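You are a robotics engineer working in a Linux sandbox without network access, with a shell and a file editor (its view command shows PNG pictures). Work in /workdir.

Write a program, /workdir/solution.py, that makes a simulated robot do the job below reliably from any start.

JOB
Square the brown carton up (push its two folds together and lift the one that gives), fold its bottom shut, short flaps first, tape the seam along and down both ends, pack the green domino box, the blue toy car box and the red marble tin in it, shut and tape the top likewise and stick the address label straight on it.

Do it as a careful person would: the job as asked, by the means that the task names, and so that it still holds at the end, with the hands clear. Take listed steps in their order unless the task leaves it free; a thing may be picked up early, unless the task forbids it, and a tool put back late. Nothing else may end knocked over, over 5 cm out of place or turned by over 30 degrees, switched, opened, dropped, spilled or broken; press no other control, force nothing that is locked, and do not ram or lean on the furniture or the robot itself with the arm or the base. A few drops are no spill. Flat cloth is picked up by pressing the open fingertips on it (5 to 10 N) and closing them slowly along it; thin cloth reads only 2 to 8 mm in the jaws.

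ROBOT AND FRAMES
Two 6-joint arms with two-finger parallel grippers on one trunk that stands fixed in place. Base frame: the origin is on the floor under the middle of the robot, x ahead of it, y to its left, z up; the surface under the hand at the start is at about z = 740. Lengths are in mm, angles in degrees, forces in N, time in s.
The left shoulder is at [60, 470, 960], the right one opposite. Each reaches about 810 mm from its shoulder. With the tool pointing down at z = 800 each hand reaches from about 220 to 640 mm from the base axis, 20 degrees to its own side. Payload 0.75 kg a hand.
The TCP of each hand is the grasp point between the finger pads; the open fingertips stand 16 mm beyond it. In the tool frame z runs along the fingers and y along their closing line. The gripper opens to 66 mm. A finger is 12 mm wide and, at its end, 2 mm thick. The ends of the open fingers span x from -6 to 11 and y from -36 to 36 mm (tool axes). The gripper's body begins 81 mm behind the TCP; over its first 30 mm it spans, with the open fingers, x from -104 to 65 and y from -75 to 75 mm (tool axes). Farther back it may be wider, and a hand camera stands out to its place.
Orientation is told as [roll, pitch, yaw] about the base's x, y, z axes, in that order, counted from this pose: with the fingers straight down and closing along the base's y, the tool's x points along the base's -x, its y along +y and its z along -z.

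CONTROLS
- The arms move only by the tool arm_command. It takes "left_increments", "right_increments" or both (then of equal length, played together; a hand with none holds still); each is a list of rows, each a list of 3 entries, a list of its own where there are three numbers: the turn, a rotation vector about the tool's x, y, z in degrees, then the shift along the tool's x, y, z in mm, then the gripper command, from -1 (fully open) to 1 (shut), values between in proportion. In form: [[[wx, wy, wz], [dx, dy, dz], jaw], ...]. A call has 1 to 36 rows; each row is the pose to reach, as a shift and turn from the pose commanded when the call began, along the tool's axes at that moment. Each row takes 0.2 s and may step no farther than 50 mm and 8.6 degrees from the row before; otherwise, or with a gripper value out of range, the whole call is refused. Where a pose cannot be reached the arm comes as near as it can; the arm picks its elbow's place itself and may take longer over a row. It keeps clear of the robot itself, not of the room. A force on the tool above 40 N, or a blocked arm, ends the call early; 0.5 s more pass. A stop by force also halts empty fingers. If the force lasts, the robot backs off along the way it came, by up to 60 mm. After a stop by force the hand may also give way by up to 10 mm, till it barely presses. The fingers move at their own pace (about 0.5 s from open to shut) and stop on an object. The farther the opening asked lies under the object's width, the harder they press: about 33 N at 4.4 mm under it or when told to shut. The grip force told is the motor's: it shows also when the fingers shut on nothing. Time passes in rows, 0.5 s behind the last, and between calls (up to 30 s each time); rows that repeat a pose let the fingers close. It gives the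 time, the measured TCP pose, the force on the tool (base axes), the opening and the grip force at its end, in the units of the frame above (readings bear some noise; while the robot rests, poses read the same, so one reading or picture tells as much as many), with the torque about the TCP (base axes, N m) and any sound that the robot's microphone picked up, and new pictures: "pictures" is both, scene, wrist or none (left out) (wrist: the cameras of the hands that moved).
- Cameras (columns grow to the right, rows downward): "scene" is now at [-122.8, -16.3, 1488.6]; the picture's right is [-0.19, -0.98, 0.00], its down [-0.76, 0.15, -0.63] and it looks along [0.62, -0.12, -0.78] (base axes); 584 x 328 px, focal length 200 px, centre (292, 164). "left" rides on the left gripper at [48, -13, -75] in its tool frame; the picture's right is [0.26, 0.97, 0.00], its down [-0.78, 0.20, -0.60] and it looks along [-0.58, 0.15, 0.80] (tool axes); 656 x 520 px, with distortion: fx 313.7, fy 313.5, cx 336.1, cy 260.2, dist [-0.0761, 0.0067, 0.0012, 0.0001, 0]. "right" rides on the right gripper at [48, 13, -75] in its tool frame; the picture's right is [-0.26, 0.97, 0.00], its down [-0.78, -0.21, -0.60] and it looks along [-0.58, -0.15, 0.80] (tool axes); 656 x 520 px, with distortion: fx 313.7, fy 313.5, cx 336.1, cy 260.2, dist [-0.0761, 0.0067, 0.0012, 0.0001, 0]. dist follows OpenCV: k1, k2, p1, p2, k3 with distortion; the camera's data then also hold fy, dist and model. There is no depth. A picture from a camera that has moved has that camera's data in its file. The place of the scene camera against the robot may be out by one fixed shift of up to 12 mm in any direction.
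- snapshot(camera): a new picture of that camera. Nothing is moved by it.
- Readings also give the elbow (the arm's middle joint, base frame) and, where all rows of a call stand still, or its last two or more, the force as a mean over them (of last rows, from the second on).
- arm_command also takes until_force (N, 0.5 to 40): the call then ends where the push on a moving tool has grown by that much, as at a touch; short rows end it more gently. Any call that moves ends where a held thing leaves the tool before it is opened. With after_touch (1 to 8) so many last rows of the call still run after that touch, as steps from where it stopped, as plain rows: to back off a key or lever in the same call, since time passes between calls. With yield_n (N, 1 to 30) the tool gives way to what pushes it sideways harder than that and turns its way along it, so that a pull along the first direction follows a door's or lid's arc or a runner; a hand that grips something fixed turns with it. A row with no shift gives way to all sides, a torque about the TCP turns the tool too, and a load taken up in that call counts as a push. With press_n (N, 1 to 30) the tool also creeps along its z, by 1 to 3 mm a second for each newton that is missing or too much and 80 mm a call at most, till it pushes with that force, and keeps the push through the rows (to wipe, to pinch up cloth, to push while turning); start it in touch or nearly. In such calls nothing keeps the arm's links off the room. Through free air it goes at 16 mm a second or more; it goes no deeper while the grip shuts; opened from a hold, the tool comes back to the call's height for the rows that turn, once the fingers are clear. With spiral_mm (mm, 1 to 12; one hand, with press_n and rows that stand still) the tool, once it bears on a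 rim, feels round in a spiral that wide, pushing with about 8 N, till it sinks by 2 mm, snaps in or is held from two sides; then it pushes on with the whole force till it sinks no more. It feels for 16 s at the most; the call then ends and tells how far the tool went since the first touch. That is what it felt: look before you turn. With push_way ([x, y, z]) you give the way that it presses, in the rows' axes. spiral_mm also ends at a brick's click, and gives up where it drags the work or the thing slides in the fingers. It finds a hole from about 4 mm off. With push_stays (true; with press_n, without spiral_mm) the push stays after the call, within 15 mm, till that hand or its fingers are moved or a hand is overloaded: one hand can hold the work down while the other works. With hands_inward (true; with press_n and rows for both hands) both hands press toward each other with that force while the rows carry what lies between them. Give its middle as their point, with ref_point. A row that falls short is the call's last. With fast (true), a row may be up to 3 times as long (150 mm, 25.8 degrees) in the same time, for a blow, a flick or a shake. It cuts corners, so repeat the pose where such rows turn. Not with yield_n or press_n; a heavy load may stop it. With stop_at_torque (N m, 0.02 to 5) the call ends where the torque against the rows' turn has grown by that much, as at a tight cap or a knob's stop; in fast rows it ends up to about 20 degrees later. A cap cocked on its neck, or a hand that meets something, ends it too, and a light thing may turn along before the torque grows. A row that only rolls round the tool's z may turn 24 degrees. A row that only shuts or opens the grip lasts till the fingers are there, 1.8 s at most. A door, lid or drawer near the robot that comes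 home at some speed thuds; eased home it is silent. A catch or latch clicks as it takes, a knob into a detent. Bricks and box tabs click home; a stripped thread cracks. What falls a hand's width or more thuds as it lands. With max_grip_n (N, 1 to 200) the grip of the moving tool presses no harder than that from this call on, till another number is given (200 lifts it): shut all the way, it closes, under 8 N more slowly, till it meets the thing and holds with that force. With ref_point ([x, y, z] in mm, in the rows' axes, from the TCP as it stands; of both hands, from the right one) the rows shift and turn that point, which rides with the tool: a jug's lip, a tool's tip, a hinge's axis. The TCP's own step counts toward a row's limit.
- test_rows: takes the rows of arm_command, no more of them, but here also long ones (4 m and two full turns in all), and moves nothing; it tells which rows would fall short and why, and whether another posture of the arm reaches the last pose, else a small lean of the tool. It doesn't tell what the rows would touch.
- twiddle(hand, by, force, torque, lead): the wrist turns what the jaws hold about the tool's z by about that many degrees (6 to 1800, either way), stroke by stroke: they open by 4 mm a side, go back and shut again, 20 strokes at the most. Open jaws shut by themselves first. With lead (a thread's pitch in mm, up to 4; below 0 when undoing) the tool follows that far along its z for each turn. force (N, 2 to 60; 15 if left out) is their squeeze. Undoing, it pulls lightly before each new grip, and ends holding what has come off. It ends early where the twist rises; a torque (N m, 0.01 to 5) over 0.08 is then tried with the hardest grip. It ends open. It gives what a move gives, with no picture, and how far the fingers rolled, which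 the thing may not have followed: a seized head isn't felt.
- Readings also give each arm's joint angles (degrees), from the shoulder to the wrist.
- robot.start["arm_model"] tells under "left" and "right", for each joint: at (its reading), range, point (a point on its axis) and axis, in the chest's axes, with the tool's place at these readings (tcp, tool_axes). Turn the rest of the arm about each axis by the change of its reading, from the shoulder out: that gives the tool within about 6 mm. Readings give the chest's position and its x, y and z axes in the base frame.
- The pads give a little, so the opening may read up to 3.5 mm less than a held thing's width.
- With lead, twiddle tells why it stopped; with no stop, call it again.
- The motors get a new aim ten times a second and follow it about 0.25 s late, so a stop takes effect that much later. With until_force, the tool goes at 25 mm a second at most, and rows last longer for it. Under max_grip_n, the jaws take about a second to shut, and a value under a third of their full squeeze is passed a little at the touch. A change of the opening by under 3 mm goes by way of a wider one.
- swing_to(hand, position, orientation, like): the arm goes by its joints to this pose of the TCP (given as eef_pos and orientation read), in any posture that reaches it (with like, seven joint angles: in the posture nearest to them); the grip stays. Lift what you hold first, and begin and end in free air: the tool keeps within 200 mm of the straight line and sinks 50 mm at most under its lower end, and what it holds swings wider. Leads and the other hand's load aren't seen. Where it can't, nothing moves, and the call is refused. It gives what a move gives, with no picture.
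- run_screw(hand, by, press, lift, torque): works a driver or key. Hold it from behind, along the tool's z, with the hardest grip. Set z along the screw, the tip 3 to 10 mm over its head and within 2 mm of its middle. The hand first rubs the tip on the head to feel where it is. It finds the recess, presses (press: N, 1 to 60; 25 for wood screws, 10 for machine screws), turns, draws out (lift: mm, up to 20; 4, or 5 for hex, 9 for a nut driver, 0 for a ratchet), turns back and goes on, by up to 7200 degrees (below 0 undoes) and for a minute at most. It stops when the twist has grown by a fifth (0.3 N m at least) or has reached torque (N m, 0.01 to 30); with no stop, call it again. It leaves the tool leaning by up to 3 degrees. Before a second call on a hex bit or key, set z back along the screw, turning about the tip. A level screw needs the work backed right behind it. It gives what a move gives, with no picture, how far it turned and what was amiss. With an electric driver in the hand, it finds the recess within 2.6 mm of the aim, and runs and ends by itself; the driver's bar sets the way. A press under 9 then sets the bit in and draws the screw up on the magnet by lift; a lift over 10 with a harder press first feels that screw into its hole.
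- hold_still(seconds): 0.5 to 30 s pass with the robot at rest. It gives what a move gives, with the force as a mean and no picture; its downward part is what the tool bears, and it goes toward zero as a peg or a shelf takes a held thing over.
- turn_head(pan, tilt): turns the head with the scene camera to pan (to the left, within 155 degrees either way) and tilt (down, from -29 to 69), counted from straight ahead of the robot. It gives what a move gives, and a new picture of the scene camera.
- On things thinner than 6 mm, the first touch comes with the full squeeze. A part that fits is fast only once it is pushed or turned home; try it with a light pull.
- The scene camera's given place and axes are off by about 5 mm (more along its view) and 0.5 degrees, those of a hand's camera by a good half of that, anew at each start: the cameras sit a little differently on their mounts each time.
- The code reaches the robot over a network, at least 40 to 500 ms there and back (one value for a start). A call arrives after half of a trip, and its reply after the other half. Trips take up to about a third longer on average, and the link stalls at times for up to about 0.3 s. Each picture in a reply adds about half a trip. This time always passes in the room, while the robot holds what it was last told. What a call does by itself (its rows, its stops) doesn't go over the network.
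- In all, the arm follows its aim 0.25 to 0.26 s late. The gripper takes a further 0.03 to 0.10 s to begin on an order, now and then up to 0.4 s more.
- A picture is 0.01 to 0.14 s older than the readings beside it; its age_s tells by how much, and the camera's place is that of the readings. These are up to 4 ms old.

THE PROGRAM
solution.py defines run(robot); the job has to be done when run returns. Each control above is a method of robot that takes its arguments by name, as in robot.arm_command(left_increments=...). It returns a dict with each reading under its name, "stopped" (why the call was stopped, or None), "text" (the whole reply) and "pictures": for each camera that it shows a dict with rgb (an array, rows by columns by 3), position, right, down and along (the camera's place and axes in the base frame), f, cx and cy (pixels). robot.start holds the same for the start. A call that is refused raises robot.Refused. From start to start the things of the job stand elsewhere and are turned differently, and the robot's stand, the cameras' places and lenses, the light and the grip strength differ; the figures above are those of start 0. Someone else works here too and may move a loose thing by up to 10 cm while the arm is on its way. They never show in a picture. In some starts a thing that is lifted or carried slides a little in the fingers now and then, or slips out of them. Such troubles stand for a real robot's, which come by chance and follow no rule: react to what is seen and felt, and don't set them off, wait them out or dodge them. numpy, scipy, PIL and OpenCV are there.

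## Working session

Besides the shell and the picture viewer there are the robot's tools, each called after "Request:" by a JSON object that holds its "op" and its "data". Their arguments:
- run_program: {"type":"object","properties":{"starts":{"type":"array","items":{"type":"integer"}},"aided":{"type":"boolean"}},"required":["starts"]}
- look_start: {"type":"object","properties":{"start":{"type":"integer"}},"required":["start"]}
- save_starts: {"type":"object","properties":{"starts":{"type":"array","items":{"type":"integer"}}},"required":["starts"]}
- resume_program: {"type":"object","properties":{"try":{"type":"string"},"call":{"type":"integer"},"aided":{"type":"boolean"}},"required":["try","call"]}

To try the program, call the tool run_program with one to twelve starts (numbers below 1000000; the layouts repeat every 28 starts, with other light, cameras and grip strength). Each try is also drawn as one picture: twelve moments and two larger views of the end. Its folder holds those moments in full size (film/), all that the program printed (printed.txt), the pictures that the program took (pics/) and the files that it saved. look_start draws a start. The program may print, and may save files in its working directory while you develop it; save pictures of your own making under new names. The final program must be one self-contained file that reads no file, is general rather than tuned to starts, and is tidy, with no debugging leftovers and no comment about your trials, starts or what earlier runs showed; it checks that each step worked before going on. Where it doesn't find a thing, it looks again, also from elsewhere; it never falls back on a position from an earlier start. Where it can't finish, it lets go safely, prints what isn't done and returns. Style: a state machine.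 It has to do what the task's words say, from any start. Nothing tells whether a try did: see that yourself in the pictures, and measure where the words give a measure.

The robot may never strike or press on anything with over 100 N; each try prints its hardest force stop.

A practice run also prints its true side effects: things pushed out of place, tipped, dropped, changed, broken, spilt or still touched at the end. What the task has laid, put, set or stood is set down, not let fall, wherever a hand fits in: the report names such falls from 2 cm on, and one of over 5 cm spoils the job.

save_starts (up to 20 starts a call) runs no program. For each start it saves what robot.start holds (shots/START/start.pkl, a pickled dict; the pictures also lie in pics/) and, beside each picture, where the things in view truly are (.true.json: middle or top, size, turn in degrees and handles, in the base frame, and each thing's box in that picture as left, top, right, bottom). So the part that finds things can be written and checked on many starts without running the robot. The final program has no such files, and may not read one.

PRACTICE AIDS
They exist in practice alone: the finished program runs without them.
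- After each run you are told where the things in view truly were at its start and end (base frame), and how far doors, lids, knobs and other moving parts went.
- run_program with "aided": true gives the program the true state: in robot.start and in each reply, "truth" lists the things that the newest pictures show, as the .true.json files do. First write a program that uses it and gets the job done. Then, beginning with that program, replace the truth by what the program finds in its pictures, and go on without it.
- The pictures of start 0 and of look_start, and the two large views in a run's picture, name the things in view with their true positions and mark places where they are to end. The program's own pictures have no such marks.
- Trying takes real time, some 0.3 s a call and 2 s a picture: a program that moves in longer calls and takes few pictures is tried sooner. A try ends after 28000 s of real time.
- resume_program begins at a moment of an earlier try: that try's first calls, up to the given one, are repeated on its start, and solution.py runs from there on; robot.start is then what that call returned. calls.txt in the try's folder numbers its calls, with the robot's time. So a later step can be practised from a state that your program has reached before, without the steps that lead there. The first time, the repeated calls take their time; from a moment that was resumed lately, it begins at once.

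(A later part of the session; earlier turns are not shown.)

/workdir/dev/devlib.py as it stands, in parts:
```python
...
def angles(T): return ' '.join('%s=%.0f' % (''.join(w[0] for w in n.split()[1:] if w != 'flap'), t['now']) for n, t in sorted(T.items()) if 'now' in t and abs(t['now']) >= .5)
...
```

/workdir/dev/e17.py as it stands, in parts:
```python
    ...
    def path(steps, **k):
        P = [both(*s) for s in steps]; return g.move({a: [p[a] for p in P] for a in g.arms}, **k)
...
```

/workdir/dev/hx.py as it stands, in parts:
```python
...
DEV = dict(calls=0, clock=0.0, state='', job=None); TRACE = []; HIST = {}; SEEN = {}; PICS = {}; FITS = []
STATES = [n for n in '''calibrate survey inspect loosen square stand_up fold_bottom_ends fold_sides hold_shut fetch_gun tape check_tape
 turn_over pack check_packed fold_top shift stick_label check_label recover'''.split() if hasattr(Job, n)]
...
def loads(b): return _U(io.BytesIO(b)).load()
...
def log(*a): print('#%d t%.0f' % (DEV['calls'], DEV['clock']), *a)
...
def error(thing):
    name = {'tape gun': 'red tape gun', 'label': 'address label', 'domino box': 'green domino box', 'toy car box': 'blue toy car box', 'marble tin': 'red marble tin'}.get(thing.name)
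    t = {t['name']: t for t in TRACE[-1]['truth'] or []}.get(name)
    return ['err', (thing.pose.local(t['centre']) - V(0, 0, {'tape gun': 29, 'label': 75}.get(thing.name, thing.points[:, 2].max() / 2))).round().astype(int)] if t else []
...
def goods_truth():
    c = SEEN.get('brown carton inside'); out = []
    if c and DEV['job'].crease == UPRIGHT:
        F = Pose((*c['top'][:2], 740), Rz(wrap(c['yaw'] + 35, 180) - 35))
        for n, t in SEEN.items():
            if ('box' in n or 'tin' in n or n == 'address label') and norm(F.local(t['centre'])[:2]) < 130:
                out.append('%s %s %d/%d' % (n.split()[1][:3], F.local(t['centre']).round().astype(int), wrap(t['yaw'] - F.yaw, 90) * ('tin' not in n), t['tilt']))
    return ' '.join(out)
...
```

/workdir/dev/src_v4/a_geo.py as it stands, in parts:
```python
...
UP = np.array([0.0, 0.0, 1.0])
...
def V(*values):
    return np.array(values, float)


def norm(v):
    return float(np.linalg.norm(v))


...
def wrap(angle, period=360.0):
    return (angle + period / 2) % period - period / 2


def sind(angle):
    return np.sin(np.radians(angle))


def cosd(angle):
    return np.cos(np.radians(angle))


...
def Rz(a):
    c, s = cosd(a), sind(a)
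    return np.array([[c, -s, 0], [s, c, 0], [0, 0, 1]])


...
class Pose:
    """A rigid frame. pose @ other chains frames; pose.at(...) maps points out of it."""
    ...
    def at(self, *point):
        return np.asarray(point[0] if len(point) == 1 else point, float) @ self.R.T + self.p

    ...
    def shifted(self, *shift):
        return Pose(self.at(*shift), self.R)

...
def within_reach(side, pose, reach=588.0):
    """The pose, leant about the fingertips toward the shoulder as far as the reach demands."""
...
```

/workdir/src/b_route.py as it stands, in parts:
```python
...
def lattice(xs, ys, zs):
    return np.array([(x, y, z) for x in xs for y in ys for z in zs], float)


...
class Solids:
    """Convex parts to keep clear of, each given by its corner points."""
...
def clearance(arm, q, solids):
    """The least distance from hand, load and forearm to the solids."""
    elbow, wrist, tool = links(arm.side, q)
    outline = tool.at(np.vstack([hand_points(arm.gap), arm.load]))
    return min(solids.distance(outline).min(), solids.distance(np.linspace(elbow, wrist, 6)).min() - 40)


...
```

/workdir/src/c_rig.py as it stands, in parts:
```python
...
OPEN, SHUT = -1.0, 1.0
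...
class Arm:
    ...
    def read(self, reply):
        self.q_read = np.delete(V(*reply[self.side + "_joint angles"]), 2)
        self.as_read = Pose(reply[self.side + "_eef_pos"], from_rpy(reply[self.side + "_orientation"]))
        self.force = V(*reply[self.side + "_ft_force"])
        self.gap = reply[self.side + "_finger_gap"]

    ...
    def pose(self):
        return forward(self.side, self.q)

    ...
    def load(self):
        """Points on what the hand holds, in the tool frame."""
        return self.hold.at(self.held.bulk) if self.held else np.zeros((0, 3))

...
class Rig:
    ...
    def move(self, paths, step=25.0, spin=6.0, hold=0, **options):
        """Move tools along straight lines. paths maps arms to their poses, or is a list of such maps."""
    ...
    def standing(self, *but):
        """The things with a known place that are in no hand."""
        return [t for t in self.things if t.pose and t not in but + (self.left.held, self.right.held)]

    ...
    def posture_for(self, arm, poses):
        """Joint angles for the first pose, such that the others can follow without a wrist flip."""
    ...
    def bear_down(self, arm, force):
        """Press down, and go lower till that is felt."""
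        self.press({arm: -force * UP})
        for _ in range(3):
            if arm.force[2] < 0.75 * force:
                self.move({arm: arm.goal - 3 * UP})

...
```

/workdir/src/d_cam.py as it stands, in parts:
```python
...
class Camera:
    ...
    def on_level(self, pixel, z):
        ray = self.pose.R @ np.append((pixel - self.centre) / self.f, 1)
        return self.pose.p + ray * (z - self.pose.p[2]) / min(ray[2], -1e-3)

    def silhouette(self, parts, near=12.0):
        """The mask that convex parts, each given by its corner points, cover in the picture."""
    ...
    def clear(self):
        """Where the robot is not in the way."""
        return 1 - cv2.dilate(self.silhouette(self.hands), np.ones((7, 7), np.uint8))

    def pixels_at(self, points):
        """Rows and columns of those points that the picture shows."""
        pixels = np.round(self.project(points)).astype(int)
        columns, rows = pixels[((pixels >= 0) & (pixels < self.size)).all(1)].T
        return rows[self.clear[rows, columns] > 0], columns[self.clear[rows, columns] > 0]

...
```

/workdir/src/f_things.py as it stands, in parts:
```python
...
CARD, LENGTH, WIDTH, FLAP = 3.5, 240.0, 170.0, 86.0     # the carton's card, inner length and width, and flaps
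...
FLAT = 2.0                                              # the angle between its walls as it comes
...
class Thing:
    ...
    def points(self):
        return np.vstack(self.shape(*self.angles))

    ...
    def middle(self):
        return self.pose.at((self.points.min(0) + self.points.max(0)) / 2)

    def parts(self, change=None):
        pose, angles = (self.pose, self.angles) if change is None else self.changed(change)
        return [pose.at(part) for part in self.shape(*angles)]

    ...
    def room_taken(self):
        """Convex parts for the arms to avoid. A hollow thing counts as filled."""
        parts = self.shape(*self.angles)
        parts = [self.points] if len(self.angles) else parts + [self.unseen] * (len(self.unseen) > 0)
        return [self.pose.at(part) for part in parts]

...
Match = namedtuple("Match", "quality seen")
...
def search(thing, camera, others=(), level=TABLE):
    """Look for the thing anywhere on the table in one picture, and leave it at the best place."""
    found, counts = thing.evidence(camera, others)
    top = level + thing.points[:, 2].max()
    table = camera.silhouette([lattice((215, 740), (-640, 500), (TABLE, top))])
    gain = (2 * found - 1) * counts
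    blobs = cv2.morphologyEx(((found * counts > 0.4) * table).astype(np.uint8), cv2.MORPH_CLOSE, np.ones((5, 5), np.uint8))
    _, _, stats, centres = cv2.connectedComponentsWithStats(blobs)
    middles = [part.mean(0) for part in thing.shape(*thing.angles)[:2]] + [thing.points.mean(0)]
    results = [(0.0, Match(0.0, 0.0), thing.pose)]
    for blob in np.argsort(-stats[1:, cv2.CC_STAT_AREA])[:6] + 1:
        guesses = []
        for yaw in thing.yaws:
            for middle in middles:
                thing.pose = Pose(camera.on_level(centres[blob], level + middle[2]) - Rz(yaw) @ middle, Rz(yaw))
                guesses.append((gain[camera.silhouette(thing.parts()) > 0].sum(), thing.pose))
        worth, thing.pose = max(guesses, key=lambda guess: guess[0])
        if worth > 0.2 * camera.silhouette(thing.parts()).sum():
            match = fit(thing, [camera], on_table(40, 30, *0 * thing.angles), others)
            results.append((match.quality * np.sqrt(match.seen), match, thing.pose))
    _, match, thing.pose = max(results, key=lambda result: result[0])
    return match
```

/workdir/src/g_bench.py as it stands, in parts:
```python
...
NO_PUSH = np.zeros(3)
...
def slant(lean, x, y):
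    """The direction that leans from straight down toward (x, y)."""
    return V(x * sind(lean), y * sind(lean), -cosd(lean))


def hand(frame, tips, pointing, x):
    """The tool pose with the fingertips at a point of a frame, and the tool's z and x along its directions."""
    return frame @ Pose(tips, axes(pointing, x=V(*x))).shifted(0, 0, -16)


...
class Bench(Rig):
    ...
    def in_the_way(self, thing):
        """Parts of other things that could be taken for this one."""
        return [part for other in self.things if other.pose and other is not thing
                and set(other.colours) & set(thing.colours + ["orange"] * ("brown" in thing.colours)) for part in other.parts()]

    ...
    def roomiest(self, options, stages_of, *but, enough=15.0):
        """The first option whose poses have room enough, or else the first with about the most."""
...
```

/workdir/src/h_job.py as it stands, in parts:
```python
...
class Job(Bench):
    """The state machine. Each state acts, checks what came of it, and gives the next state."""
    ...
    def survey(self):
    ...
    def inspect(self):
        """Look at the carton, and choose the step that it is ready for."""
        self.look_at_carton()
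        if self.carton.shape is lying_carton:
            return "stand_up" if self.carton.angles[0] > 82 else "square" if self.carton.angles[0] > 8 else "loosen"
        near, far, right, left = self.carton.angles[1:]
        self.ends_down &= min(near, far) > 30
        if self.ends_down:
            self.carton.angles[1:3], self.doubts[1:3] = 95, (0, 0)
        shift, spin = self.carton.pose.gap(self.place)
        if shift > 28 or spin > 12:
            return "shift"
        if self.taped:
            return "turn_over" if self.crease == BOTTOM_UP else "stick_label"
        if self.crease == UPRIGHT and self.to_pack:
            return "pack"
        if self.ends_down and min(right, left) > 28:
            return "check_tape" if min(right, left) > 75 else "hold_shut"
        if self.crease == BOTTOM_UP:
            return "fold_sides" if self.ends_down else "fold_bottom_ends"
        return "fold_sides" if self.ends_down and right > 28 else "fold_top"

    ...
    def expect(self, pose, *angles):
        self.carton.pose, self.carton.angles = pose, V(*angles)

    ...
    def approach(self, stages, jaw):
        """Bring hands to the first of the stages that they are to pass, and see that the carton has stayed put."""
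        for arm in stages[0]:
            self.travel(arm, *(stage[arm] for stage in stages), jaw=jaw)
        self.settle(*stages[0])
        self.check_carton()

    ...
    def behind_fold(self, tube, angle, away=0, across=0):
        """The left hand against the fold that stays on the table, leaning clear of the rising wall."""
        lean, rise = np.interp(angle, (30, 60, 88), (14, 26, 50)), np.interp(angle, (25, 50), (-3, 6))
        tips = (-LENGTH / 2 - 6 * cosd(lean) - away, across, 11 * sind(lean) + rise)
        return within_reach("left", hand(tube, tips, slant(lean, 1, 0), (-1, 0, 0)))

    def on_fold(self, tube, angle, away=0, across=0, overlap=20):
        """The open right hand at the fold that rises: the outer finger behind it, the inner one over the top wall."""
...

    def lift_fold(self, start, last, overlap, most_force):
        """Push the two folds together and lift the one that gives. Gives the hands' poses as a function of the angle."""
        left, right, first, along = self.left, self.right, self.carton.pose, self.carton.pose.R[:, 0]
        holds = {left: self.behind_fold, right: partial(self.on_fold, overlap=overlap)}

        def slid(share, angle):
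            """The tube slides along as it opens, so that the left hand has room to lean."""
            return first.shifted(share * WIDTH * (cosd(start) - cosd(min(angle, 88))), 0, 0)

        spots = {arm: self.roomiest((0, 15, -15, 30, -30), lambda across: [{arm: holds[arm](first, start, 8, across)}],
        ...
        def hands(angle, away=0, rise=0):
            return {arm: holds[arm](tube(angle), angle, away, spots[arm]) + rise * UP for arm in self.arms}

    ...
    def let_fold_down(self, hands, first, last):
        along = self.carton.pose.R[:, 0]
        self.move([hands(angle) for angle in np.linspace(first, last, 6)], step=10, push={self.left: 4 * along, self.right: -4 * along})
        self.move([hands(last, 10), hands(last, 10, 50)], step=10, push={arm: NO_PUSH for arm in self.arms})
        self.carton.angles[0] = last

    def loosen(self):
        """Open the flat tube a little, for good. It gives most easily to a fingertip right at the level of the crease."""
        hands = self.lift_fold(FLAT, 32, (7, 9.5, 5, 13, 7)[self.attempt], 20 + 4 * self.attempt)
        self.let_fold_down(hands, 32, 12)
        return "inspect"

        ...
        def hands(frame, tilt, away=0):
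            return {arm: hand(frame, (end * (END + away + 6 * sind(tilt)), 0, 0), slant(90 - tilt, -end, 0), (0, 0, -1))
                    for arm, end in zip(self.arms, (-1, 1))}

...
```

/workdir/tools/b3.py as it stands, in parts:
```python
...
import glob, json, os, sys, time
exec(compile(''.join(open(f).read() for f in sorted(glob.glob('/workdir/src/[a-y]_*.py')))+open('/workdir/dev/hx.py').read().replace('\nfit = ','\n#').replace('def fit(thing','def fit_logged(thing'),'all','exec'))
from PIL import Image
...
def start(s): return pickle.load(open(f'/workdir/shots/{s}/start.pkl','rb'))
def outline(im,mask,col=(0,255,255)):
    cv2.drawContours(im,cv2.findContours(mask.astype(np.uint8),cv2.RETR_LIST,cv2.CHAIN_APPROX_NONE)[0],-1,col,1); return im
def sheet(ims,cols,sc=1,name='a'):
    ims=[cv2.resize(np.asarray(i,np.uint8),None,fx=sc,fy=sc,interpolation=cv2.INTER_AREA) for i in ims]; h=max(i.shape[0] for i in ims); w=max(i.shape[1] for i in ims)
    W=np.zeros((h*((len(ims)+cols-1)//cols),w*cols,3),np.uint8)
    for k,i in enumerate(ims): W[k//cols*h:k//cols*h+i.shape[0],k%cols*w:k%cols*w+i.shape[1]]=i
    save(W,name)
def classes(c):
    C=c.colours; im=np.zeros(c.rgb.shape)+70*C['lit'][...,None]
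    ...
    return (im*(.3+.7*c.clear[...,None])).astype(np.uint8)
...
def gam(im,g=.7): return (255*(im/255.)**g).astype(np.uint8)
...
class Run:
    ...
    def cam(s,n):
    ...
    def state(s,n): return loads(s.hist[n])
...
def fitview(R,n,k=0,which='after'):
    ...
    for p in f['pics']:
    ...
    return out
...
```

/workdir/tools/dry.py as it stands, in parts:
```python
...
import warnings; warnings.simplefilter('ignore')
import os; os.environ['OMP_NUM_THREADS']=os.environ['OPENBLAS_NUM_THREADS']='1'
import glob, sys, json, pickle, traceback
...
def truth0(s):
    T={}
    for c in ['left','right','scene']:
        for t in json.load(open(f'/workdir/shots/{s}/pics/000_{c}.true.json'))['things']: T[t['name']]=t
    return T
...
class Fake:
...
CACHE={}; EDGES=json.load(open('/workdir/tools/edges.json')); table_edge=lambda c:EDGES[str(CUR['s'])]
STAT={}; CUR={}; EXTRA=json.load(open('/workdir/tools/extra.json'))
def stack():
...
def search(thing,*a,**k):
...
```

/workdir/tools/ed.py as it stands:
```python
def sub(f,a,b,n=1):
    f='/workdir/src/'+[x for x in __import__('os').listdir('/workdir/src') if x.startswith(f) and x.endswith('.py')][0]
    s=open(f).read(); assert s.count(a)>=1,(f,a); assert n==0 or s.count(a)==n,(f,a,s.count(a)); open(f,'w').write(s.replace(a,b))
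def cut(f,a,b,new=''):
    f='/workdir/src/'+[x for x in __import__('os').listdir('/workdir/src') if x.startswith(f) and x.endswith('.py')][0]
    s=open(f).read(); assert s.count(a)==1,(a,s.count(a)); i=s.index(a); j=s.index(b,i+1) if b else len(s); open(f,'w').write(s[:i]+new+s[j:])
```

```bash
cd /workdir && W=170 tools/log 080
```

```text
03:12:42
-- 080_start14
#54 t140 == loosen [501 -49] -94 [2] | [490 -50 742] -94 lw=2
#76 t177 confirm carton q0.92 s0.88 d [-19 0 0] [0 0 0] [6]
#76 t177 == loosen [500 -50] -94 [6] | [490 -50 742] -95 lw=6
#96 t210 confirm carton q0.92 s0.88 d [-9 -3 0] [0 0 1] [6]
#96 t210 == loosen [497 -56] -94 [6] | [490 -50 742] -95 lw=6
#118 t246 == loosen [494 -63] -93 [6] | [490 -50 742] -95 lw=7
#136 t278 confirm carton q0.91 s0.87 d [-11 -3 0] [0 0 0] [7]
#136 t278 == loosen [491 -67] -93 [7] | [479 -67 742] -93 lw=6
Not done: squaring the carton, shutting and taping its bottom, packing the domino box, packing the toy car box, packing the marble tin, shutting and taping its top, stick
#160 t324 end
-- 080_start25
#54 t133 == loosen [504 -40] -90 [2] | [505 -45 742] -90 lw=2
#74 t165 confirm carton q0.93 s0.88 d [-18 0 0] [0 0 0] [6]
#74 t165 == loosen [504 -42] -90 [6] | [504 -46 742] -90 lw=6
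#96 t199 == loosen [500 -47] -90 [6] | [504 -46 742] -90 lw=7
#118 t233 == loosen [495 -53] -89 [7] | [504 -46 742] -90 lw=8
#136 t261 == loosen [492 -56] -89 [7] | [504 -46 742] -90 lw=7
Not done: squaring the carton, shutting and taping its bottom, packing the domino box, packing the toy car box, packing the marble tin, shutting and taping its top, stick
#160 t303 end
-- 080_start3
#54 t137 == loosen [422 -26] -80 [3] | [428 -24 742] -80 lw=2
#60 t147 has_moved carton q0.63 s0.78 d [-3 -9 0] [0 0 2] [3]
#76 t171 confirm carton q0.84 s0.92 d [-19 -5 0] [0 0 1] [7]
#76 t171 == loosen [418 -27] -79 [7] | [424 -25 742] -79 lw=7
#82 t182 has_moved carton q0.60 s0.79 d [-5 -11 0] [0 0 4] [7]
#98 t206 confirm carton q0.85 s0.90 d [-10 -3 0] [0 0 0] [7]
#98 t206 == loosen [416 -32] -78 [7] | [422 -31 742] -79 lw=7
#104 t217 has_moved carton q0.65 s0.79 d [-2 -8 0] [0 0 3] [7]
#120 t241 confirm carton q0.85 s0.91 d [-9 -2 0] [0 0 0] [9]
#120 t241 == square [415 -39] -78 [9] | [421 -37 742] -79 lw=8
#126 t252 has_moved carton q0.48 s0.80 d [-6 -17 0] [0 0 5] [9]
#139 t271 confirm carton q0.68 s0.76 d [-7 7 0] [0 0 0] [85]
#155 t312 confirm carton q0.84 s0.79 d [9 -13 0] [0 0 -2] [82]
#155 t312 == stand_up [434 -161] -80 [82] | [439 -158 742] -79 fb=1 lw=82
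#158 t325 has_moved carton q0.66 s0.83 d [-3 -3 0] [0 0 1] [82]
#170 t350 == fold_bottom_ends [407 -58] -91 [1 4 -1 3 0] | [326 -58 876] -90 bt=2 fb=1 ft=-1 lw=90
#173 t362 has_moved carton q0.64 s0.94 d [-2 -3 0] [0 0 1] [1 4 -1 3 0]
#175 t368 ! fold_bottom_ends:1635 pinch_ends>move stopped in row 4 (left hand): the held thing left the tool
#176 t369 ! fold_bottom_ends:1635 pinch_ends>move stopped (right hand): the held thing left the tool
#179 t373 ! fold_bottom_ends:1635 pinch_ends>move stopped in row 2 (right hand): the held thing left the tool
#180 t374 ! fold_bottom_ends:1635 pinch_ends>move stopped (left hand): the held thing left the tool
#181 t375 ! fold_bottom_ends:1635 pinch_ends>move stopped (left hand): the held thing left the tool
#191 t396 confirm carton q0.79 s0.88 d [-2 7 0] [0 0 -5] [3 41 50 0 4]
#191 t396 == fold_sides [413 -48] -40 [3 95 95 0 4] | [356 -113 876] -40 bt=-1 fb=1 ft=1 lb=106 lw=88 rb=106
#203 t433 == hold_shut [413 -46] -41 [2 95 95 37 49] | [356 -111 876] -42 bb=47 bt=1 fb=46 ft=2 lb=95 lw=89 rb=97
#205 t438 confirm tape gun q0.47 s0.93 d [2 -2 0] [0 0 -1] err [70 -5 0]
#215 t461 confirm tape gun q0.34 s1.00 d [-1 0 0] [0 0 1] err [72 -9 0]
#225 t481 confirm tape gun q0.43 s0.99 d [3 2 0] [0 0 -4] err [70 -5 0]
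hold_shut: the tape gun is not clear to see
#233 t496 == recover [413 -46] -41 [2 95 95 37 49] | [356 -111 876] -42 bb=47 bt=1 fb=46 ft=2 lb=95 lw=89 rb=97
#240 t507 == hold_shut [412 -46] -41 [1 95 95 38 49] | [356 -111 876] -42 bb=47 bt=1 fb=46 ft=2 lb=95 lw=89 rb=97
#242 t513 confirm tape gun q0.51 s0.78 d [-1 -1 0] [0 0 0] err [72 -6 0]
#252 t535 confirm tape gun q0.35 s1.00 d [-1 0 0] [0 0 1] err [72 -9 0]
#262 t556 confirm tape gun q0.43 s0.99 d [2 2 0] [0 0 -4] err [70 -5 0]
hold_shut: the tape gun is not clear to see
#270 t570 == recover [412 -46] -41 [1 95 95 38 49] | [356 -111 876] -42 bb=47 bt=1 fb=46 ft=2 lb=95 lw=89 rb=97
#277 t581 == hold_shut [413 -47] -41 [2 95 95 37 49] | [356 -111 876] -42 bb=47 bt=1 fb=46 ft=2 lb=95 lw=89 rb=97
#279 t588 confirm tape gun q0.48 s0.76 d [2 -2 0] [0 0 0] err [71 -6 0]
#289 t610 confirm tape gun q0.34 s1.00 d [-1 1 0] [0 0 1] err [72 -9 0]
#299 t630 confirm tape gun q0.46 s0.98 d [2 2 0] [0 0 -3] err [70 -5 0]
hold_shut: the tape gun is not clear to see
#307 t644 == recover [413 -47] -41 [2 95 95 37 49] | [356 -111 876] -42 bb=47 bt=1 fb=46 ft=2 lb=95 lw=89 rb=97
#314 t655 == hold_shut [413 -47] -41 [2 95 95 37 49] | [356 -111 876] -42 bb=47 bt=1 fb=46 ft=2 lb=95 lw=89 rb=97
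#316 t661 confirm tape gun q0.51 s0.78 d [1 -1 0] [0 0 0] err [71 -7 0]
#326 t682 confirm tape gun q0.33 s1.00 d [-2 2 0] [0 0 1] err [73 -10 0]
#336 t702 confirm tape gun q0.42 s0.98 d [4 3 0] [0 0 -4] err [69 -6 0]
hold_shut: the tape gun is not clear to see
#344 t716 == recover [413 -47] -41 [2 95 95 37 49] | [356 -111 876] -42 bb=47 bt=1 fb=46 ft=2 lb=95 lw=89 rb=97
#344 t716 end
```

```bash
cd /workdir && cat > /tmp/a.py <<'E'
exec(open('/workdir/tools/b3.py').read())
R=Run('080/14'); last=None
for n,t in R.T.items():
    T={x['name']:x for x in t['truth'] or []}
    d=T.get('green domino box')
    if d and (last is None or norm(V(*d['centre'])-last)>1): last=V(*d['centre']); print(n,t['where'],d['centre'],d['yaw'])
R=Run('080/3')
print([(n,m['name'],m['where']) for n,m in R.pics.items() if 200<n<230])
ims=fitview(R,205)+fitview(R,215)+fitview(R,225)
g=R.state(233)['job']['gun']
n=[n for n,m in R.pics.items() if 205<n<215][0]; c=R.cam(n); ims.append(outline(gam(c.rgb),c.silhouette(g.parts()))[100:400,600:1000]); ims.append(classes(c)[100:400,600:1000]); ims.append(classes(R.cam(205)))
sheet(ims,3,.7)
E
python3 /tmp/a.py
```

```text
1 calibrate:1324 park>travel [483.0, 123.0, 758.0] -5.0
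57 loosen:1475 lift_fold>move [483.0, 122.0, 759.0] -5.0
58 loosen:1475 lift_fold>settle [483.0, 120.0, 761.0] -5.0
59 loosen:1475 lift_fold>settle [483.0, 123.0, 758.0] -5.0
61 loosen:1475 lift_fold>move [483.0, 113.0, 767.0] -5.0
62 loosen:1475 lift_fold>settle [483.0, 116.0, 771.0] -4.0
63 loosen:1475 lift_fold>settle [483.0, 163.0, 758.0] 0.0
[(201, 'left', 'inspect:1358 look_at_carton'), (202, 'right', 'inspect:1358 look_at_carton'), (203, 'scene', 'inspect:1358 look_at_carton'), (205, 'right', 'hold_shut:1677 locate>view'), (208, 'scene', 'hold_shut:1677 locate>find'), (210, 'left', 'hold_shut:1677 locate>find'), (213, 'right', 'hold_shut:1677 locate>find'), (215, 'right', 'hold_shut:1677 locate>view'), (218, 'scene', 'hold_shut:1677 locate>find'), (220, 'left', 'hold_shut:1677 locate>find'), (223, 'right', 'hold_shut:1677 locate>find'), (225, 'right', 'hold_shut:1677 locate>view'), (228, 'scene', 'hold_shut:1677 locate>find')]
```

View /workdir/view/a.png

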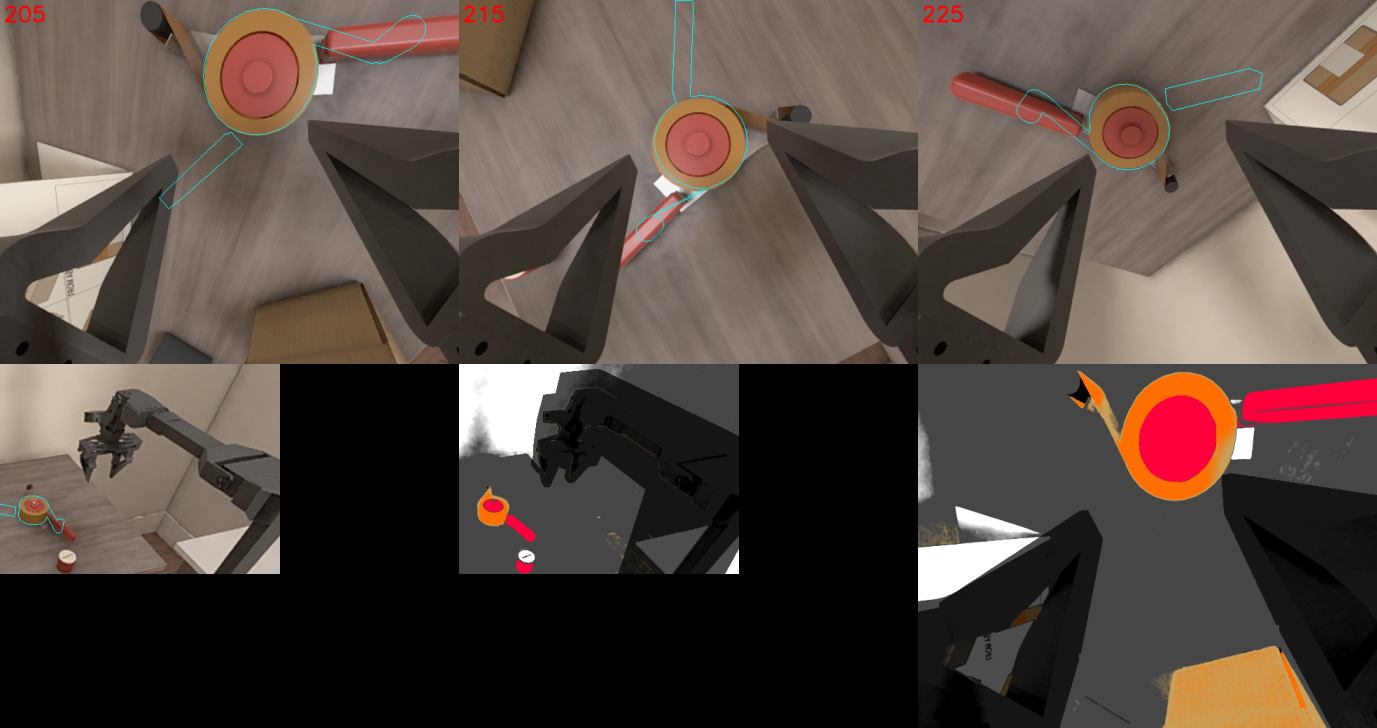

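```bash
cd /workdir && cat src/b_route.py | head -75; ls tools; sed -n 80,110p tools/dry.py
```

```text
# ---------------------------------------------------------------- finding a free way


def lattice(xs, ys, zs):
    return np.array([(x, y, z) for x in xs for y in ys for z in zs], float)


GRIPPER_BODY = np.vstack([lattice((-18, 18), np.linspace(-78, 78, 5), (-75, -112)),
                          lattice((62,), (-34, 0, 34), (-75, -110)),
                          lattice((-119, -99, -79, -58), (-21, 0, 21), np.linspace(-88, -155, 5)),
                          lattice((-32, 32), (-32, 32), (-150, -200))])


FINGER = [np.vstack([lattice((-6, 11), (0, 3), (17,)), lattice((-15, 18), (0, 25), (-38,))]),
          lattice((-15, 18), (0, 42), (-40, -75))]


def hand_points(gap):
    """Points on the outside of a hand, in the tool frame. The fingers are wedges."""
    fingers = [lattice((-6 - 0.25 * d, 11 + 0.25 * d), np.array([-1, 1]) * (gap / 2 + 2 + min(0.45 * d, 24)), (16 - d,))
               for d in (0, 22, 44, 66)]
    return np.vstack(fingers + [GRIPPER_BODY])


def arm_parts(side, q, gap):
    """Fingers, limbs and gripper body as convex parts, to blank them out of pictures."""
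    elbow, wrist, tool = links(side, q)
    fingers = [tool.at(part * V(1, s, 1) + V(0, s * gap / 2, 0)) for s in (-1, 1) for part in FINGER]
    limbs = [np.vstack([lattice((-42, 42), (-42, 42), (-42, 42)) + end for end in ends])
             for ends in ((SHOULDER[side], elbow), (elbow, wrist))]
    return fingers, limbs, tool.at(GRIPPER_BODY)


class Solids:
    """Convex parts to keep clear of, each given by its corner points."""

    def __init__(self, parts):
        faces = [np.unique(ConvexHull(part).equations.round(4), axis=0) for part in parts]
        self.faces, self.first = np.vstack(faces), np.cumsum([0] + [len(f) for f in faces[:-1]])

    def distance(self, points):
        """About how far each point is from the nearest part; below zero inside."""
        return np.maximum.reduceat(points @ self.faces[:, :3].T + self.faces[:, 3], self.first, axis=1).min(1)


ORIGIN = Pose((0, 0, 0))
FURNITURE = [lattice((0, 2000), (-2000, 2000), (0, TABLE)), lattice((-500, 185), (-800, 800), (0, 833))]    # table, stand


def instruction_card(table_edge):
    """The room at the back of the table where the card with the instructions leans."""
    return Pose((table_edge + 405, 0, TABLE), Ry(22)).at(lattice((0, 300), (-395, 110), (0, 320)))


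def clearance(arm, q, solids):
    """The least distance from hand, load and forearm to the solids."""
    elbow, wrist, tool = links(arm.side, q)
    outline = tool.at(np.vstack([hand_points(arm.gap), arm.load]))
    return min(solids.distance(outline).min(), solids.distance(np.linspace(elbow, wrist, 6)).min() - 40)


def room_taken(arm):
    """An arm where it stands, as parts for the other one to avoid."""
    elbow, wrist, tool = links(arm.side, arm.q_goal)
    forearm = Pose(elbow, axes(wrist - elbow, x=UP)).at(lattice((-40, 40), (-40, 40), (-40, FOREARM + 40)))
    return [forearm] + [tool.at(part) for part in (hand_points(arm.gap), arm.load) if len(part)]


def joint_length(a, b):
    return norm((a - b) * V(1, 1, 0.8, 0.4, 0.5, 0.25))


def find_route(arm, target, solids, margin=28.0):
    """Joint angles to pass, the target last, that keep the arm clear of the solids."""
b2.py
b3.py
ba.py
base.py
c1.py
ct.py
design.py
design2.py
dry
dry.py
ed.py
edges.json
errs.py
extra.json
g1.py
g2.py
g3.py
lag1.py
lag2.py
lag3.py
lag4.py
last
lay.py
lay2.py
log
mk
mont.py
p0.py
p1.py
p2.py
p3.py
p4.py
p5.py
p6.py
p7.py
p8.py
study.py
t.py
t2.py
t3.py
t4.py
t5.py
tp
tp.py
Job.calibrate=lambda self:'survey'
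def recover(self): raise SystemExit
Job.recover=recover
if __name__=='__main__':
  import multiprocessing as mp, time
  args=[a for a in sys.argv[1:] if a.isdigit()]
  for a in sys.argv[1:]:
    if a.startswith('stop='): setattr(Job,a[5:],lambda self:'done')
  def one(s):
    STAT.clear(); CUR.clear(); CUR.update(s=s,T=truth0(s)); r=Fake(s); job=CUR['job']=Job(r); t0=time.process_time()
    try: job.work('calibrate')
    except SystemExit: print('  ^ start',s)
    if args: print(s,'calls',r.calls,'rows',r.rows,'pics',r.pics,'time %.0f'%(r.rows*.2+r.calls*.9+r.pics*2),'cpu %.0f'%(time.process_time()-t0))
    return {k:STAT[k] for k in CUR.get('bad',{})}
  res=mp.Pool(2).map(one,list(map(int,args)) or range(28),1); LINES=''.join(open(f).read() for f in sorted(glob.glob('/workdir/src/[a-y]_*.py'))).split('\n')
  for key in dict.fromkeys(k for r in res for k in r):
    v=sorted(r[key] for r in res if key in r); print(*key,' '.join('%.0f@%d'%x[:2] for x in v[:6]),'(%d)'%len(v),'|',LINES[v[0][2]-1].strip()[:60])
```

```bash
cd /workdir && cat > /tmp/a.py <<'E'
import sys; sys.argv=['x']; __name__='m'
exec(open('/workdir/tools/dry.py').read())
for s in range(28):
    CUR.clear(); CUR.update(s=s,T=truth0(s)); r=Fake(s); job=CUR['job']=Job(r); job.survey(); F=job.carton.pose
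    def H(lean,away,across): return within_reach('left',hand(F,(-120-6*cosd(lean)-away,across,11*sind(lean)-3),slant(lean,1,0),(-1,0,0)))
    S=Solids([p for t in job.standing(job.carton) for p in t.room_taken()]+job.fences)
    out=[]
    for lean,away in ((14,10),(5,10),(5,5),(0,5)):
        best=-99
        for ac in (0,15,-15,30,-30):
            try: q=job.posture_for(job.left,[H(lean,away,ac)]); best=max(best,clearance(job.left,q,S))
            except Trouble: pass
        out.append(round(best))
    # right side
    best=max(clearance(job.right,job.posture_for(job.right,[job.on_fold(F,2,10,ac,7)]),S) for ac in (0,15,-15,30,-30))
    best2=max(clearance(job.right,job.posture_for(job.right,[job.on_fold(F,2,40,ac,7)]),S) for ac in (0,15,-15,30,-30))
    print(s,out,'right',round(best),round(best2),F.p[:2].round(),round(F.yaw))
E
python3 /tmp/a.py
```

```text
0 [46, 50, 51, 52] right 29 15 [419. -63.] -74
1 [4, 10, 14, 18] right 35 30 [505. -45.] -90
2 [19, 27, 30, 29] right 36 27 [471. -91.] -100
3 [-2, 1, 4, 5] right 41 37 [428. -24.] -80
4 [14, 16, 19, 26] right 35 30 [505. -45.] -90
5 [9, 15, 20, 23] right 29 19 [415. -71.] -104
6 [9, 10, 12, 12] right 35 30 [505. -45.] -90
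7 [29, 40, 42, 48] right 26 9 [426. -65.] -90
8 [29, 31, 31, 32] right 33 31 [ 384. -123.] -91
9 [33, 38, 40, 46] right 39 31 [447. -61.] -94
10 [22, 29, 31, 35] right 20 5 [450. -21.] -95
11 [17, 19, 20, 21] right 39 31 [475. -65.] -98
12 [1, 4, 4, 5] right 34 19 [470. -27.] -74
13 [20, 25, 25, 30] right 7 15 [403. -53.] -91
14 [-10, -7, -2, -1] right 52 43 [490. -50.] -94
15 [20, 27, 32, 39] right 35 30 [505. -45.] -90
16 [1, 4, 4, 3] right 52 38 [505. -45.] -90
17 [1, 4, 8, 12] right 52 47 [455. -45.] -90
18 [4, 10, 14, 18] right 35 30 [505. -45.] -90
19 [8, 12, 12, 13] right 39 34 [505. -45.] -90
20 [10, 10, 10, 10] right 47 39 [455. -45.] -90
21 [4, 10, 14, 18] right 35 30 [505. -45.] -90
22 [37, 47, 47, 52] right 19 8 [395. -69.] -68
23 [6, 12, 17, 20] right 38 31 [456. -55.] -96
24 [71, 88, 92, 97] right 7 -3 [ 410. -173.] -78
25 [20, 27, 32, 39] right 35 30 [505. -45.] -90
26 [-4, -1, 4, 5] right 35 30 [505. -45.] -90
27 [21, 26, 28, 31] right 29 13 [ 499. -114.] -92
```

```bash
cd /workdir && python3 - <<'E'
exec(open('tools/ed.py').read())
sub('h_','''"square" if self.carton.angles[0] > 8 else "loosen"''','''"square" if self.carton.angles[0] > 5 else "make_room"''')
sub('h_','''    def lift_fold(self, start, last, overlap, most_force):
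        """Push the two folds together and lift the one that gives. Gives the hands' poses as a function of the angle."""''','''    def make_room(self):
        """If a hand does not fit in behind a fold, draw the flat carton aside with a hand pressed on it."""
        left, right, flat = self.left, self.right, self.carton.pose

        def at_folds(shift):
            tube = flat.shifted(shift, 0, 0)
            return [{left: self.behind_fold(tube, FLAT, 10), right: self.on_fold(tube, FLAT, 10)}]

        def on_top(along, rise):
            return {right: hand(flat, (170 + along, 0, 2 * CARD + rise), slant(10, -1, 0), (1, 0, 0))}

        shift = self.roomiest((0, 20, -20, 35, -35), at_folds, self.carton, enough=13)
        if shift == 0 or self.attempt > 1:
            return "loosen"
        self.approach([on_top(0, 40), on_top(shift, 0)], OPEN)
        self.move(on_top(0, 2), step=8)
        self.bear_down(right, 8)
        self.move({right: right.goal + 1.2 * shift * flat.R[:, 0]}, step=5, hold=2)
        self.move({right: right.goal + 50 * UP}, step=10, push={right: NO_PUSH})
        self.carton.pose = flat.shifted(shift, 0, 0)
        return "inspect"

    def lift_fold(self, start, last, overlap, most_force):
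        """Push the two folds together and lift the one that gives. Gives the hands' poses as a function of the angle."""''')
sub('h_','''        self.carton.angles[0] = last

    def loosen''','''        slid_back = along @ (hands(last)[self.left].p - hands(first)[self.left].p)
        self.expect(self.carton.pose.shifted(slid_back, 0, 0), last)

    def loosen''')
sub('h_','''lift_fold(FLAT, 32, (7''','''lift_fold(FLAT, 40, (7''')
sub('h_','''self.let_fold_down(hands, 32, 12)''','''self.let_fold_down(hands, 40, 10)''')
cut('f_','''    middles = [part.mean(0)''','''        worth, thing.pose = max(guesses''','''    middle = thing.points.mean(0)

    def placed(pixel, yaw):
        return Pose(camera.on_level(pixel, level + middle[2]) - Rz(yaw) @ middle, Rz(yaw))

    def best_near(pixel, yaw):
        """Slide the outline over the picture, to where it covers the most."""
        thing.pose = placed(pixel, yaw)
        mask = camera.silhouette(thing.parts()).astype(np.float32)
        left, upper, wide, high = cv2.boundingRect(mask.astype(np.uint8))
        if min(wide, high) < 2:
            return 0.0, thing.pose
        reach = max(wide, high) // 3
        around = np.pad(gain, reach)[upper:upper + high + 2 * reach, left:left + wide + 2 * reach]
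        _, worth, _, best = cv2.minMaxLoc(cv2.matchTemplate(around, mask[upper:upper + high, left:left + wide], cv2.TM_CCORR))
        return worth, placed(pixel + best - reach, yaw)

    results = [(0.0, Match(0.0, 0.0), thing.pose)]
    for blob in np.argsort(-stats[1:, cv2.CC_STAT_AREA])[:6] + 1:
        guesses = [best_near(centres[blob], yaw) for yaw in thing.yaws]
''')
sub('f_',"gain = (2 * found - 1) * counts","gain = ((2 * found - 1) * counts).astype(np.float32)")
s=open('dev/hx.py').read().replace("inspect loosen square","inspect make_room loosen square"); open('dev/hx.py','w').write(s)
E
cat > tools/sv.py <<'E'
"""re-run the survey offline on the runs' pictures"""
import os; os.environ['OMP_NUM_THREADS']=os.environ['OPENBLAS_NUM_THREADS']='1'
exec(open('/workdir/tools/b3.py').read())
NAMES={'carton':'brown carton','tape gun':'red tape gun','label':'address label','domino box':'green domino box','toy car box':'blue toy car box','marble tin':'red marble tin'}
def truth0(s):
    T=dict(json.load(open('/workdir/tools/extra.json')).get(str(s),{}))
    T={NAMES[k]:v for k,v in T.items()}
    for c in ['left','right','scene']:
        for t in json.load(open(f'/workdir/shots/{s}/pics/000_{c}.true.json'))['things']: T[t['name']]=t
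    return T
def one(r):
    try: R=Run(r)
    except Exception as e: return
    ns=[n for n,m in R.pics.items() if m['where'].startswith('survey')]
    if not ns or 'table' not in R.pics[ns[0]]: return
    s=int(r.split('/')[1])%28; T=truth0(s); cam=R.cam(ns[0]); job=Job(types.SimpleNamespace(start=start(0))); out=[]; t0=time.process_time()
    for t in job.things:
        m=search(t,cam,job.in_the_way(t)); tr=T.get(NAMES[t.name])
        e=(t.pose.p[:2]-V(*tr['centre'][:2]),wrap(t.pose.yaw-tr['yaw'],360 if 'gun' in t.name else 180)*('tin' not in t.name)) if tr and t.pose else None
        out.append('%s %.2f/%.1f %s'%(t.name[:3],*m,'%.0f,%.0f'%(norm(e[0]),e[1]) if e else '?%.0f'%t.pose.yaw if t.pose else '-'))
    return '%s %s %.1fs'%(r,' | '.join(out),time.process_time()-t0)
import multiprocessing as mp
rs=sys.argv[1:] or [os.path.basename(os.path.dirname(f)).replace('_start','/') for f in sorted(glob.glob('/workdir/runs/*/dev.pk'))]
for o in mp.Pool(2).imap(one,rs):
    if o: print(o)
E
timeout 550 python3 tools/sv.py
```

```text
062/25 car 0.98/1.0 ?-89 | tap 0.88/1.0 ?10 | dom 1.00/0.8 7,-1 | toy 0.97/0.9 5,-2 | lab 1.00/1.0 7,-1 | mar 0.88/1.0 4,-0 1.8s
062/8 car 0.92/1.0 6,0 | tap 0.81/1.0 1,-0 | dom 1.00/0.7 2,-1 | toy 0.99/1.0 3,2 | lab 1.00/1.0 2,-0 | mar 0.86/1.0 1,0 6.0s
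063/25 car 0.98/1.0 ?-89 | tap 0.88/1.0 ?10 | dom 0.99/0.8 5,-1 | toy 0.98/0.9 5,3 | lab 1.00/1.0 6,-1 | mar 0.88/1.0 2,0 2.1s
063/7 car 0.95/1.0 5,0 | tap 0.94/1.0 2,0 | dom 1.00/0.8 1,-0 | toy 1.00/0.9 1,2 | lab 1.00/1.0 0,1 | mar 0.84/1.0 2,-0 3.8s
064/25 car 0.98/1.0 ?-89 | tap 0.87/1.0 ?11 | dom 1.00/0.8 7,-0 | toy 0.98/0.9 3,-1 | lab 1.00/1.0 7,-1 | mar 0.84/1.0 2,0 2.5s
064/7 car 0.94/1.0 6,0 | tap 0.93/1.0 2,0 | dom 1.00/0.8 2,-0 | toy 1.00/0.9 1,2 | lab 1.00/1.0 2,-0 | mar 0.81/1.0 4,0 3.7s
064/8 car 0.92/1.0 5,0 | tap 0.81/1.0 1,0 | dom 1.00/0.7 2,-1 | toy 0.99/1.0 2,2 | lab 1.00/1.0 1,-0 | mar 0.87/1.0 0,-0 6.5s
066/0 car 0.92/1.0 8,0 | tap 0.86/1.0 7,-1 | dom 1.00/0.8 8,0 | toy 0.95/1.0 6,2 | lab 1.00/1.0 8,-1 | mar 0.89/1.0 8,0 4.6s
066/1 car 0.92/1.0 ?-89 | tap 0.89/1.0 ?11 | dom 1.00/0.9 8,1 | toy 0.98/1.0 8,3 | lab 1.00/1.0 9,1 | mar 0.92/1.0 9,0 3.1s
066/14 car 0.96/1.0 13,0 | tap 0.88/1.0 ?16 | dom 1.00/0.8 11,-0 | toy 0.98/0.9 9,2 | lab 1.00/1.0 8,0 | mar 0.92/1.0 10,-0 1.5s
066/25 car 0.98/1.0 ?-89 | tap 0.88/1.0 ?10 | dom 0.99/0.8 7,-1 | toy 0.97/0.9 5,3 | lab 1.00/1.0 7,-1 | mar 0.87/1.0 4,0 1.7s
066/7 car 0.94/1.0 5,0 | tap 0.94/1.0 3,-0 | dom 1.00/0.8 2,-0 | toy 1.00/0.9 2,1 | lab 1.00/1.0 0,-0 | mar 0.80/1.0 4,0 2.4s
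066/8 car 0.93/1.0 6,0 | tap 0.81/1.0 2,-0 | dom 1.00/0.7 1,-1 | toy 0.98/1.0 3,1 | lab 1.00/1.0 2,-0 | mar 0.88/1.0 2,0 4.6s
067/1 car 0.92/1.0 ?-89 | tap 0.89/1.0 ?11 | dom 1.00/0.9 8,1 | toy 0.98/1.0 8,3 | lab 1.00/1.0 8,1 | mar 0.92/1.0 10,-0 3.8s
067/25 car 0.98/1.0 ?-89 | tap 0.86/1.0 ?12 | dom 1.00/0.8 5,-1 | toy 0.98/0.9 3,-1 | lab 1.00/1.0 5,-1 | mar 0.86/1.0 3,0 2.4s
067/7 car 0.94/1.0 3,0 | tap 0.94/1.0 1,-0 | dom 1.00/0.8 1,-0 | toy 1.00/0.9 2,1 | lab 0.99/1.0 1,-0 | mar 0.84/1.0 2,-0 2.1s
070/25 car 0.98/1.0 ?-89 | tap 0.88/1.0 ?10 | dom 0.99/0.8 7,-1 | toy 0.97/0.9 5,2 | lab 1.00/1.0 7,-1 | mar 0.85/1.0 4,0 2.5s
070/3 car 0.77/1.0 9,2 | tap 0.81/1.0 ?17 | dom 1.00/0.9 0,1 | toy 0.99/1.0 3,-1 | lab 1.00/1.0 4,0 | mar 0.90/1.0 2,-0 3.9s
070/7 car 0.95/1.0 5,0 | tap 0.94/1.0 1,0 | dom 1.00/0.8 2,-0 | toy 1.00/0.9 2,2 | lab 1.00/1.0 1,-0 | mar 0.84/1.0 1,-0 3.3s
080/14 car 0.96/1.0 12,0 | tap 0.89/1.0 ?16 | dom 1.00/0.8 11,-0 | toy 0.98/0.9 9,0 | lab 1.00/1.0 8,1 | mar 0.93/1.0 8,-0 2.6s
080/25 car 0.98/1.0 ?-89 | tap 0.87/1.0 ?10 | dom 1.00/0.8 7,-1 | toy 0.97/0.9 4,3 | lab 1.00/1.0 6,-1 | mar 0.87/1.0 5,0 2.5s
080/3 car 0.77/1.0 10,2 | tap 0.81/1.0 ?17 | dom 1.00/0.9 1,1 | toy 0.99/1.0 3,-1 | lab 1.00/1.0 4,1 | mar 0.90/1.0 3,0 3.8s
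```

```bash
cd /workdir && cat > /tmp/a.py <<'E'
exec(open('/workdir/tools/b3.py').read())
R=Run('080/3'); ims=[]
for n in (60,126,173):
    f=[f for f in R.fits if f['n']==n][0]; c=R.cam(f['pics'][0]); t=loads(f['thing']); print(c.table_colour)
    ims+=[outline(c.rgb.copy(),c.silhouette(t.parts()))[120:420,380:880],classes(c)[120:420,380:880]]
sheet(ims,2,1.2)
E
python3 /tmp/a.py
```

```text
[4.4 4.3 4.1]
[4.4 4.3 4.1]
[4.4 4.3 4.1]
```

View /workdir/view/a.png

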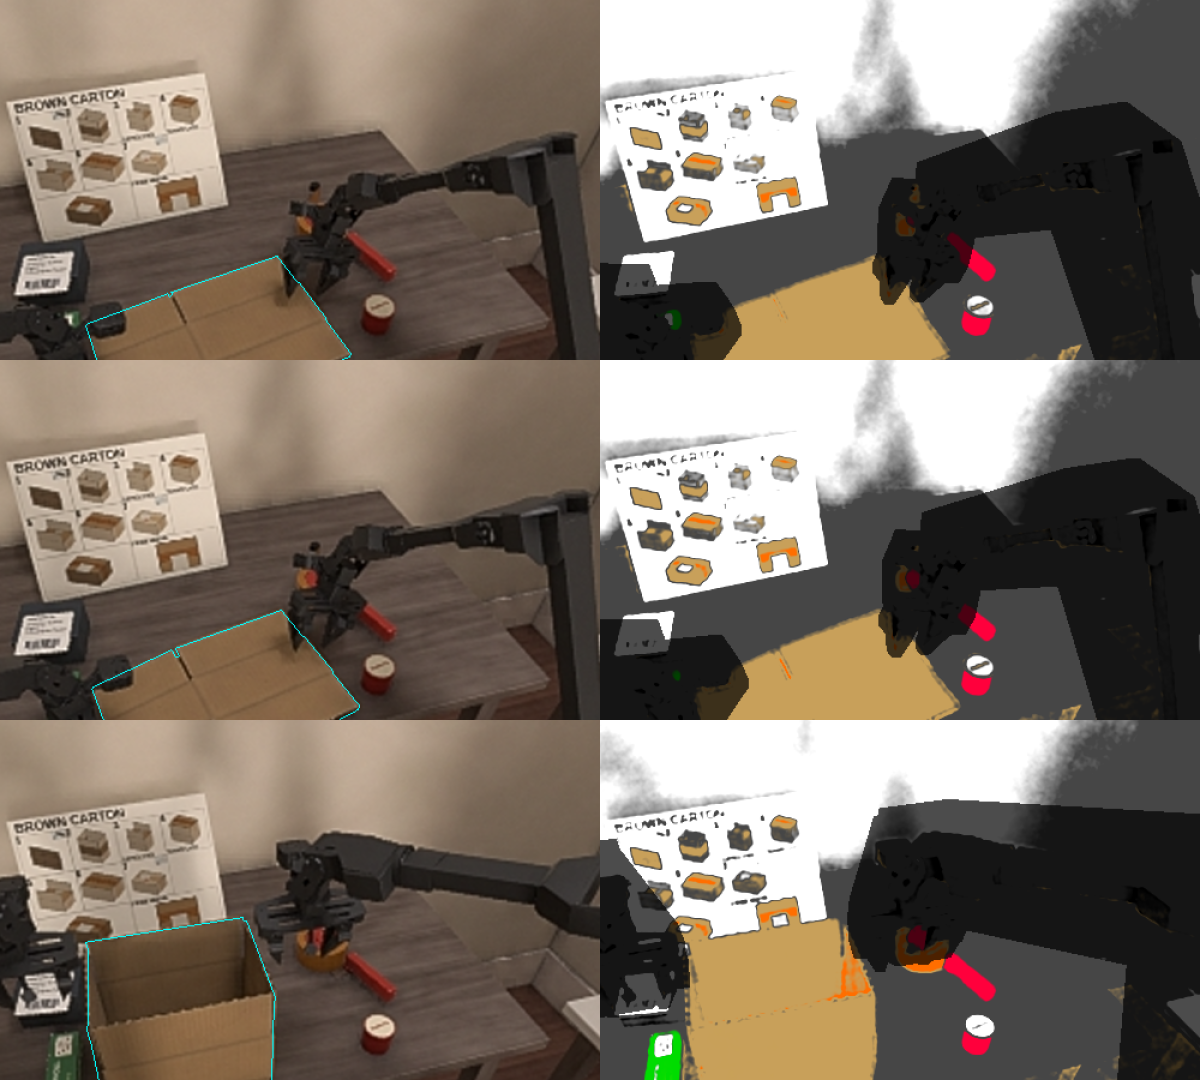

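```bash
cd /workdir && cat > /tmp/a.py <<'E'
exec(open('/workdir/tools/b3.py').read())
R=Run('080/3'); ims=[]
for n in (126,173):
    f=[f for f in R.fits if f['n']==n][0]; c=R.cam(f['pics'][0]); t=loads(f['thing'])
    ims+=[outline(c.rgb.copy(),c.silhouette(t.parts()))[300:560,330:830],classes(c)[300:560,330:830]]
    r,g,b=np.moveaxis(np.log(cv2.GaussianBlur(c.rgb.astype(np.float32),None,1.5)+3)-c.table_colour,2,0)
    for name,pts in (('floor',lattice((270,290),range(-450,-330,10),(740,))),('floor2',lattice((270,290),range(100,200,10),(740,))),('carton',t.pose.at(lattice((-50,0,50),(-50,0,50),(10 if n==126 else 150,))))):
        px=c.pixels_at(pts); print(n,name,np.round([np.median((r-g)[px]),np.median((b-g)[px]),np.median(g[px])],2).tolist())
sheet(ims,2,1.2)
E
python3 /tmp/a.py
```

```text
126 floor [0.23000000417232513, -0.14000000059604645, -0.7300000190734863]
126 floor2 [0.2199999988079071, -0.17000000178813934, -0.7599999904632568]
126 carton [0.07999999821186066, -0.23999999463558197, 0.3499999940395355]
173 floor [0.2199999988079071, -0.14000000059604645, -0.7300000190734863]
173 floor2 [0.23999999463558197, -0.1599999964237213, -0.7699999809265137]
173 carton [0.10000000149011612, -0.2800000011920929, 0.3199999928474426]
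```

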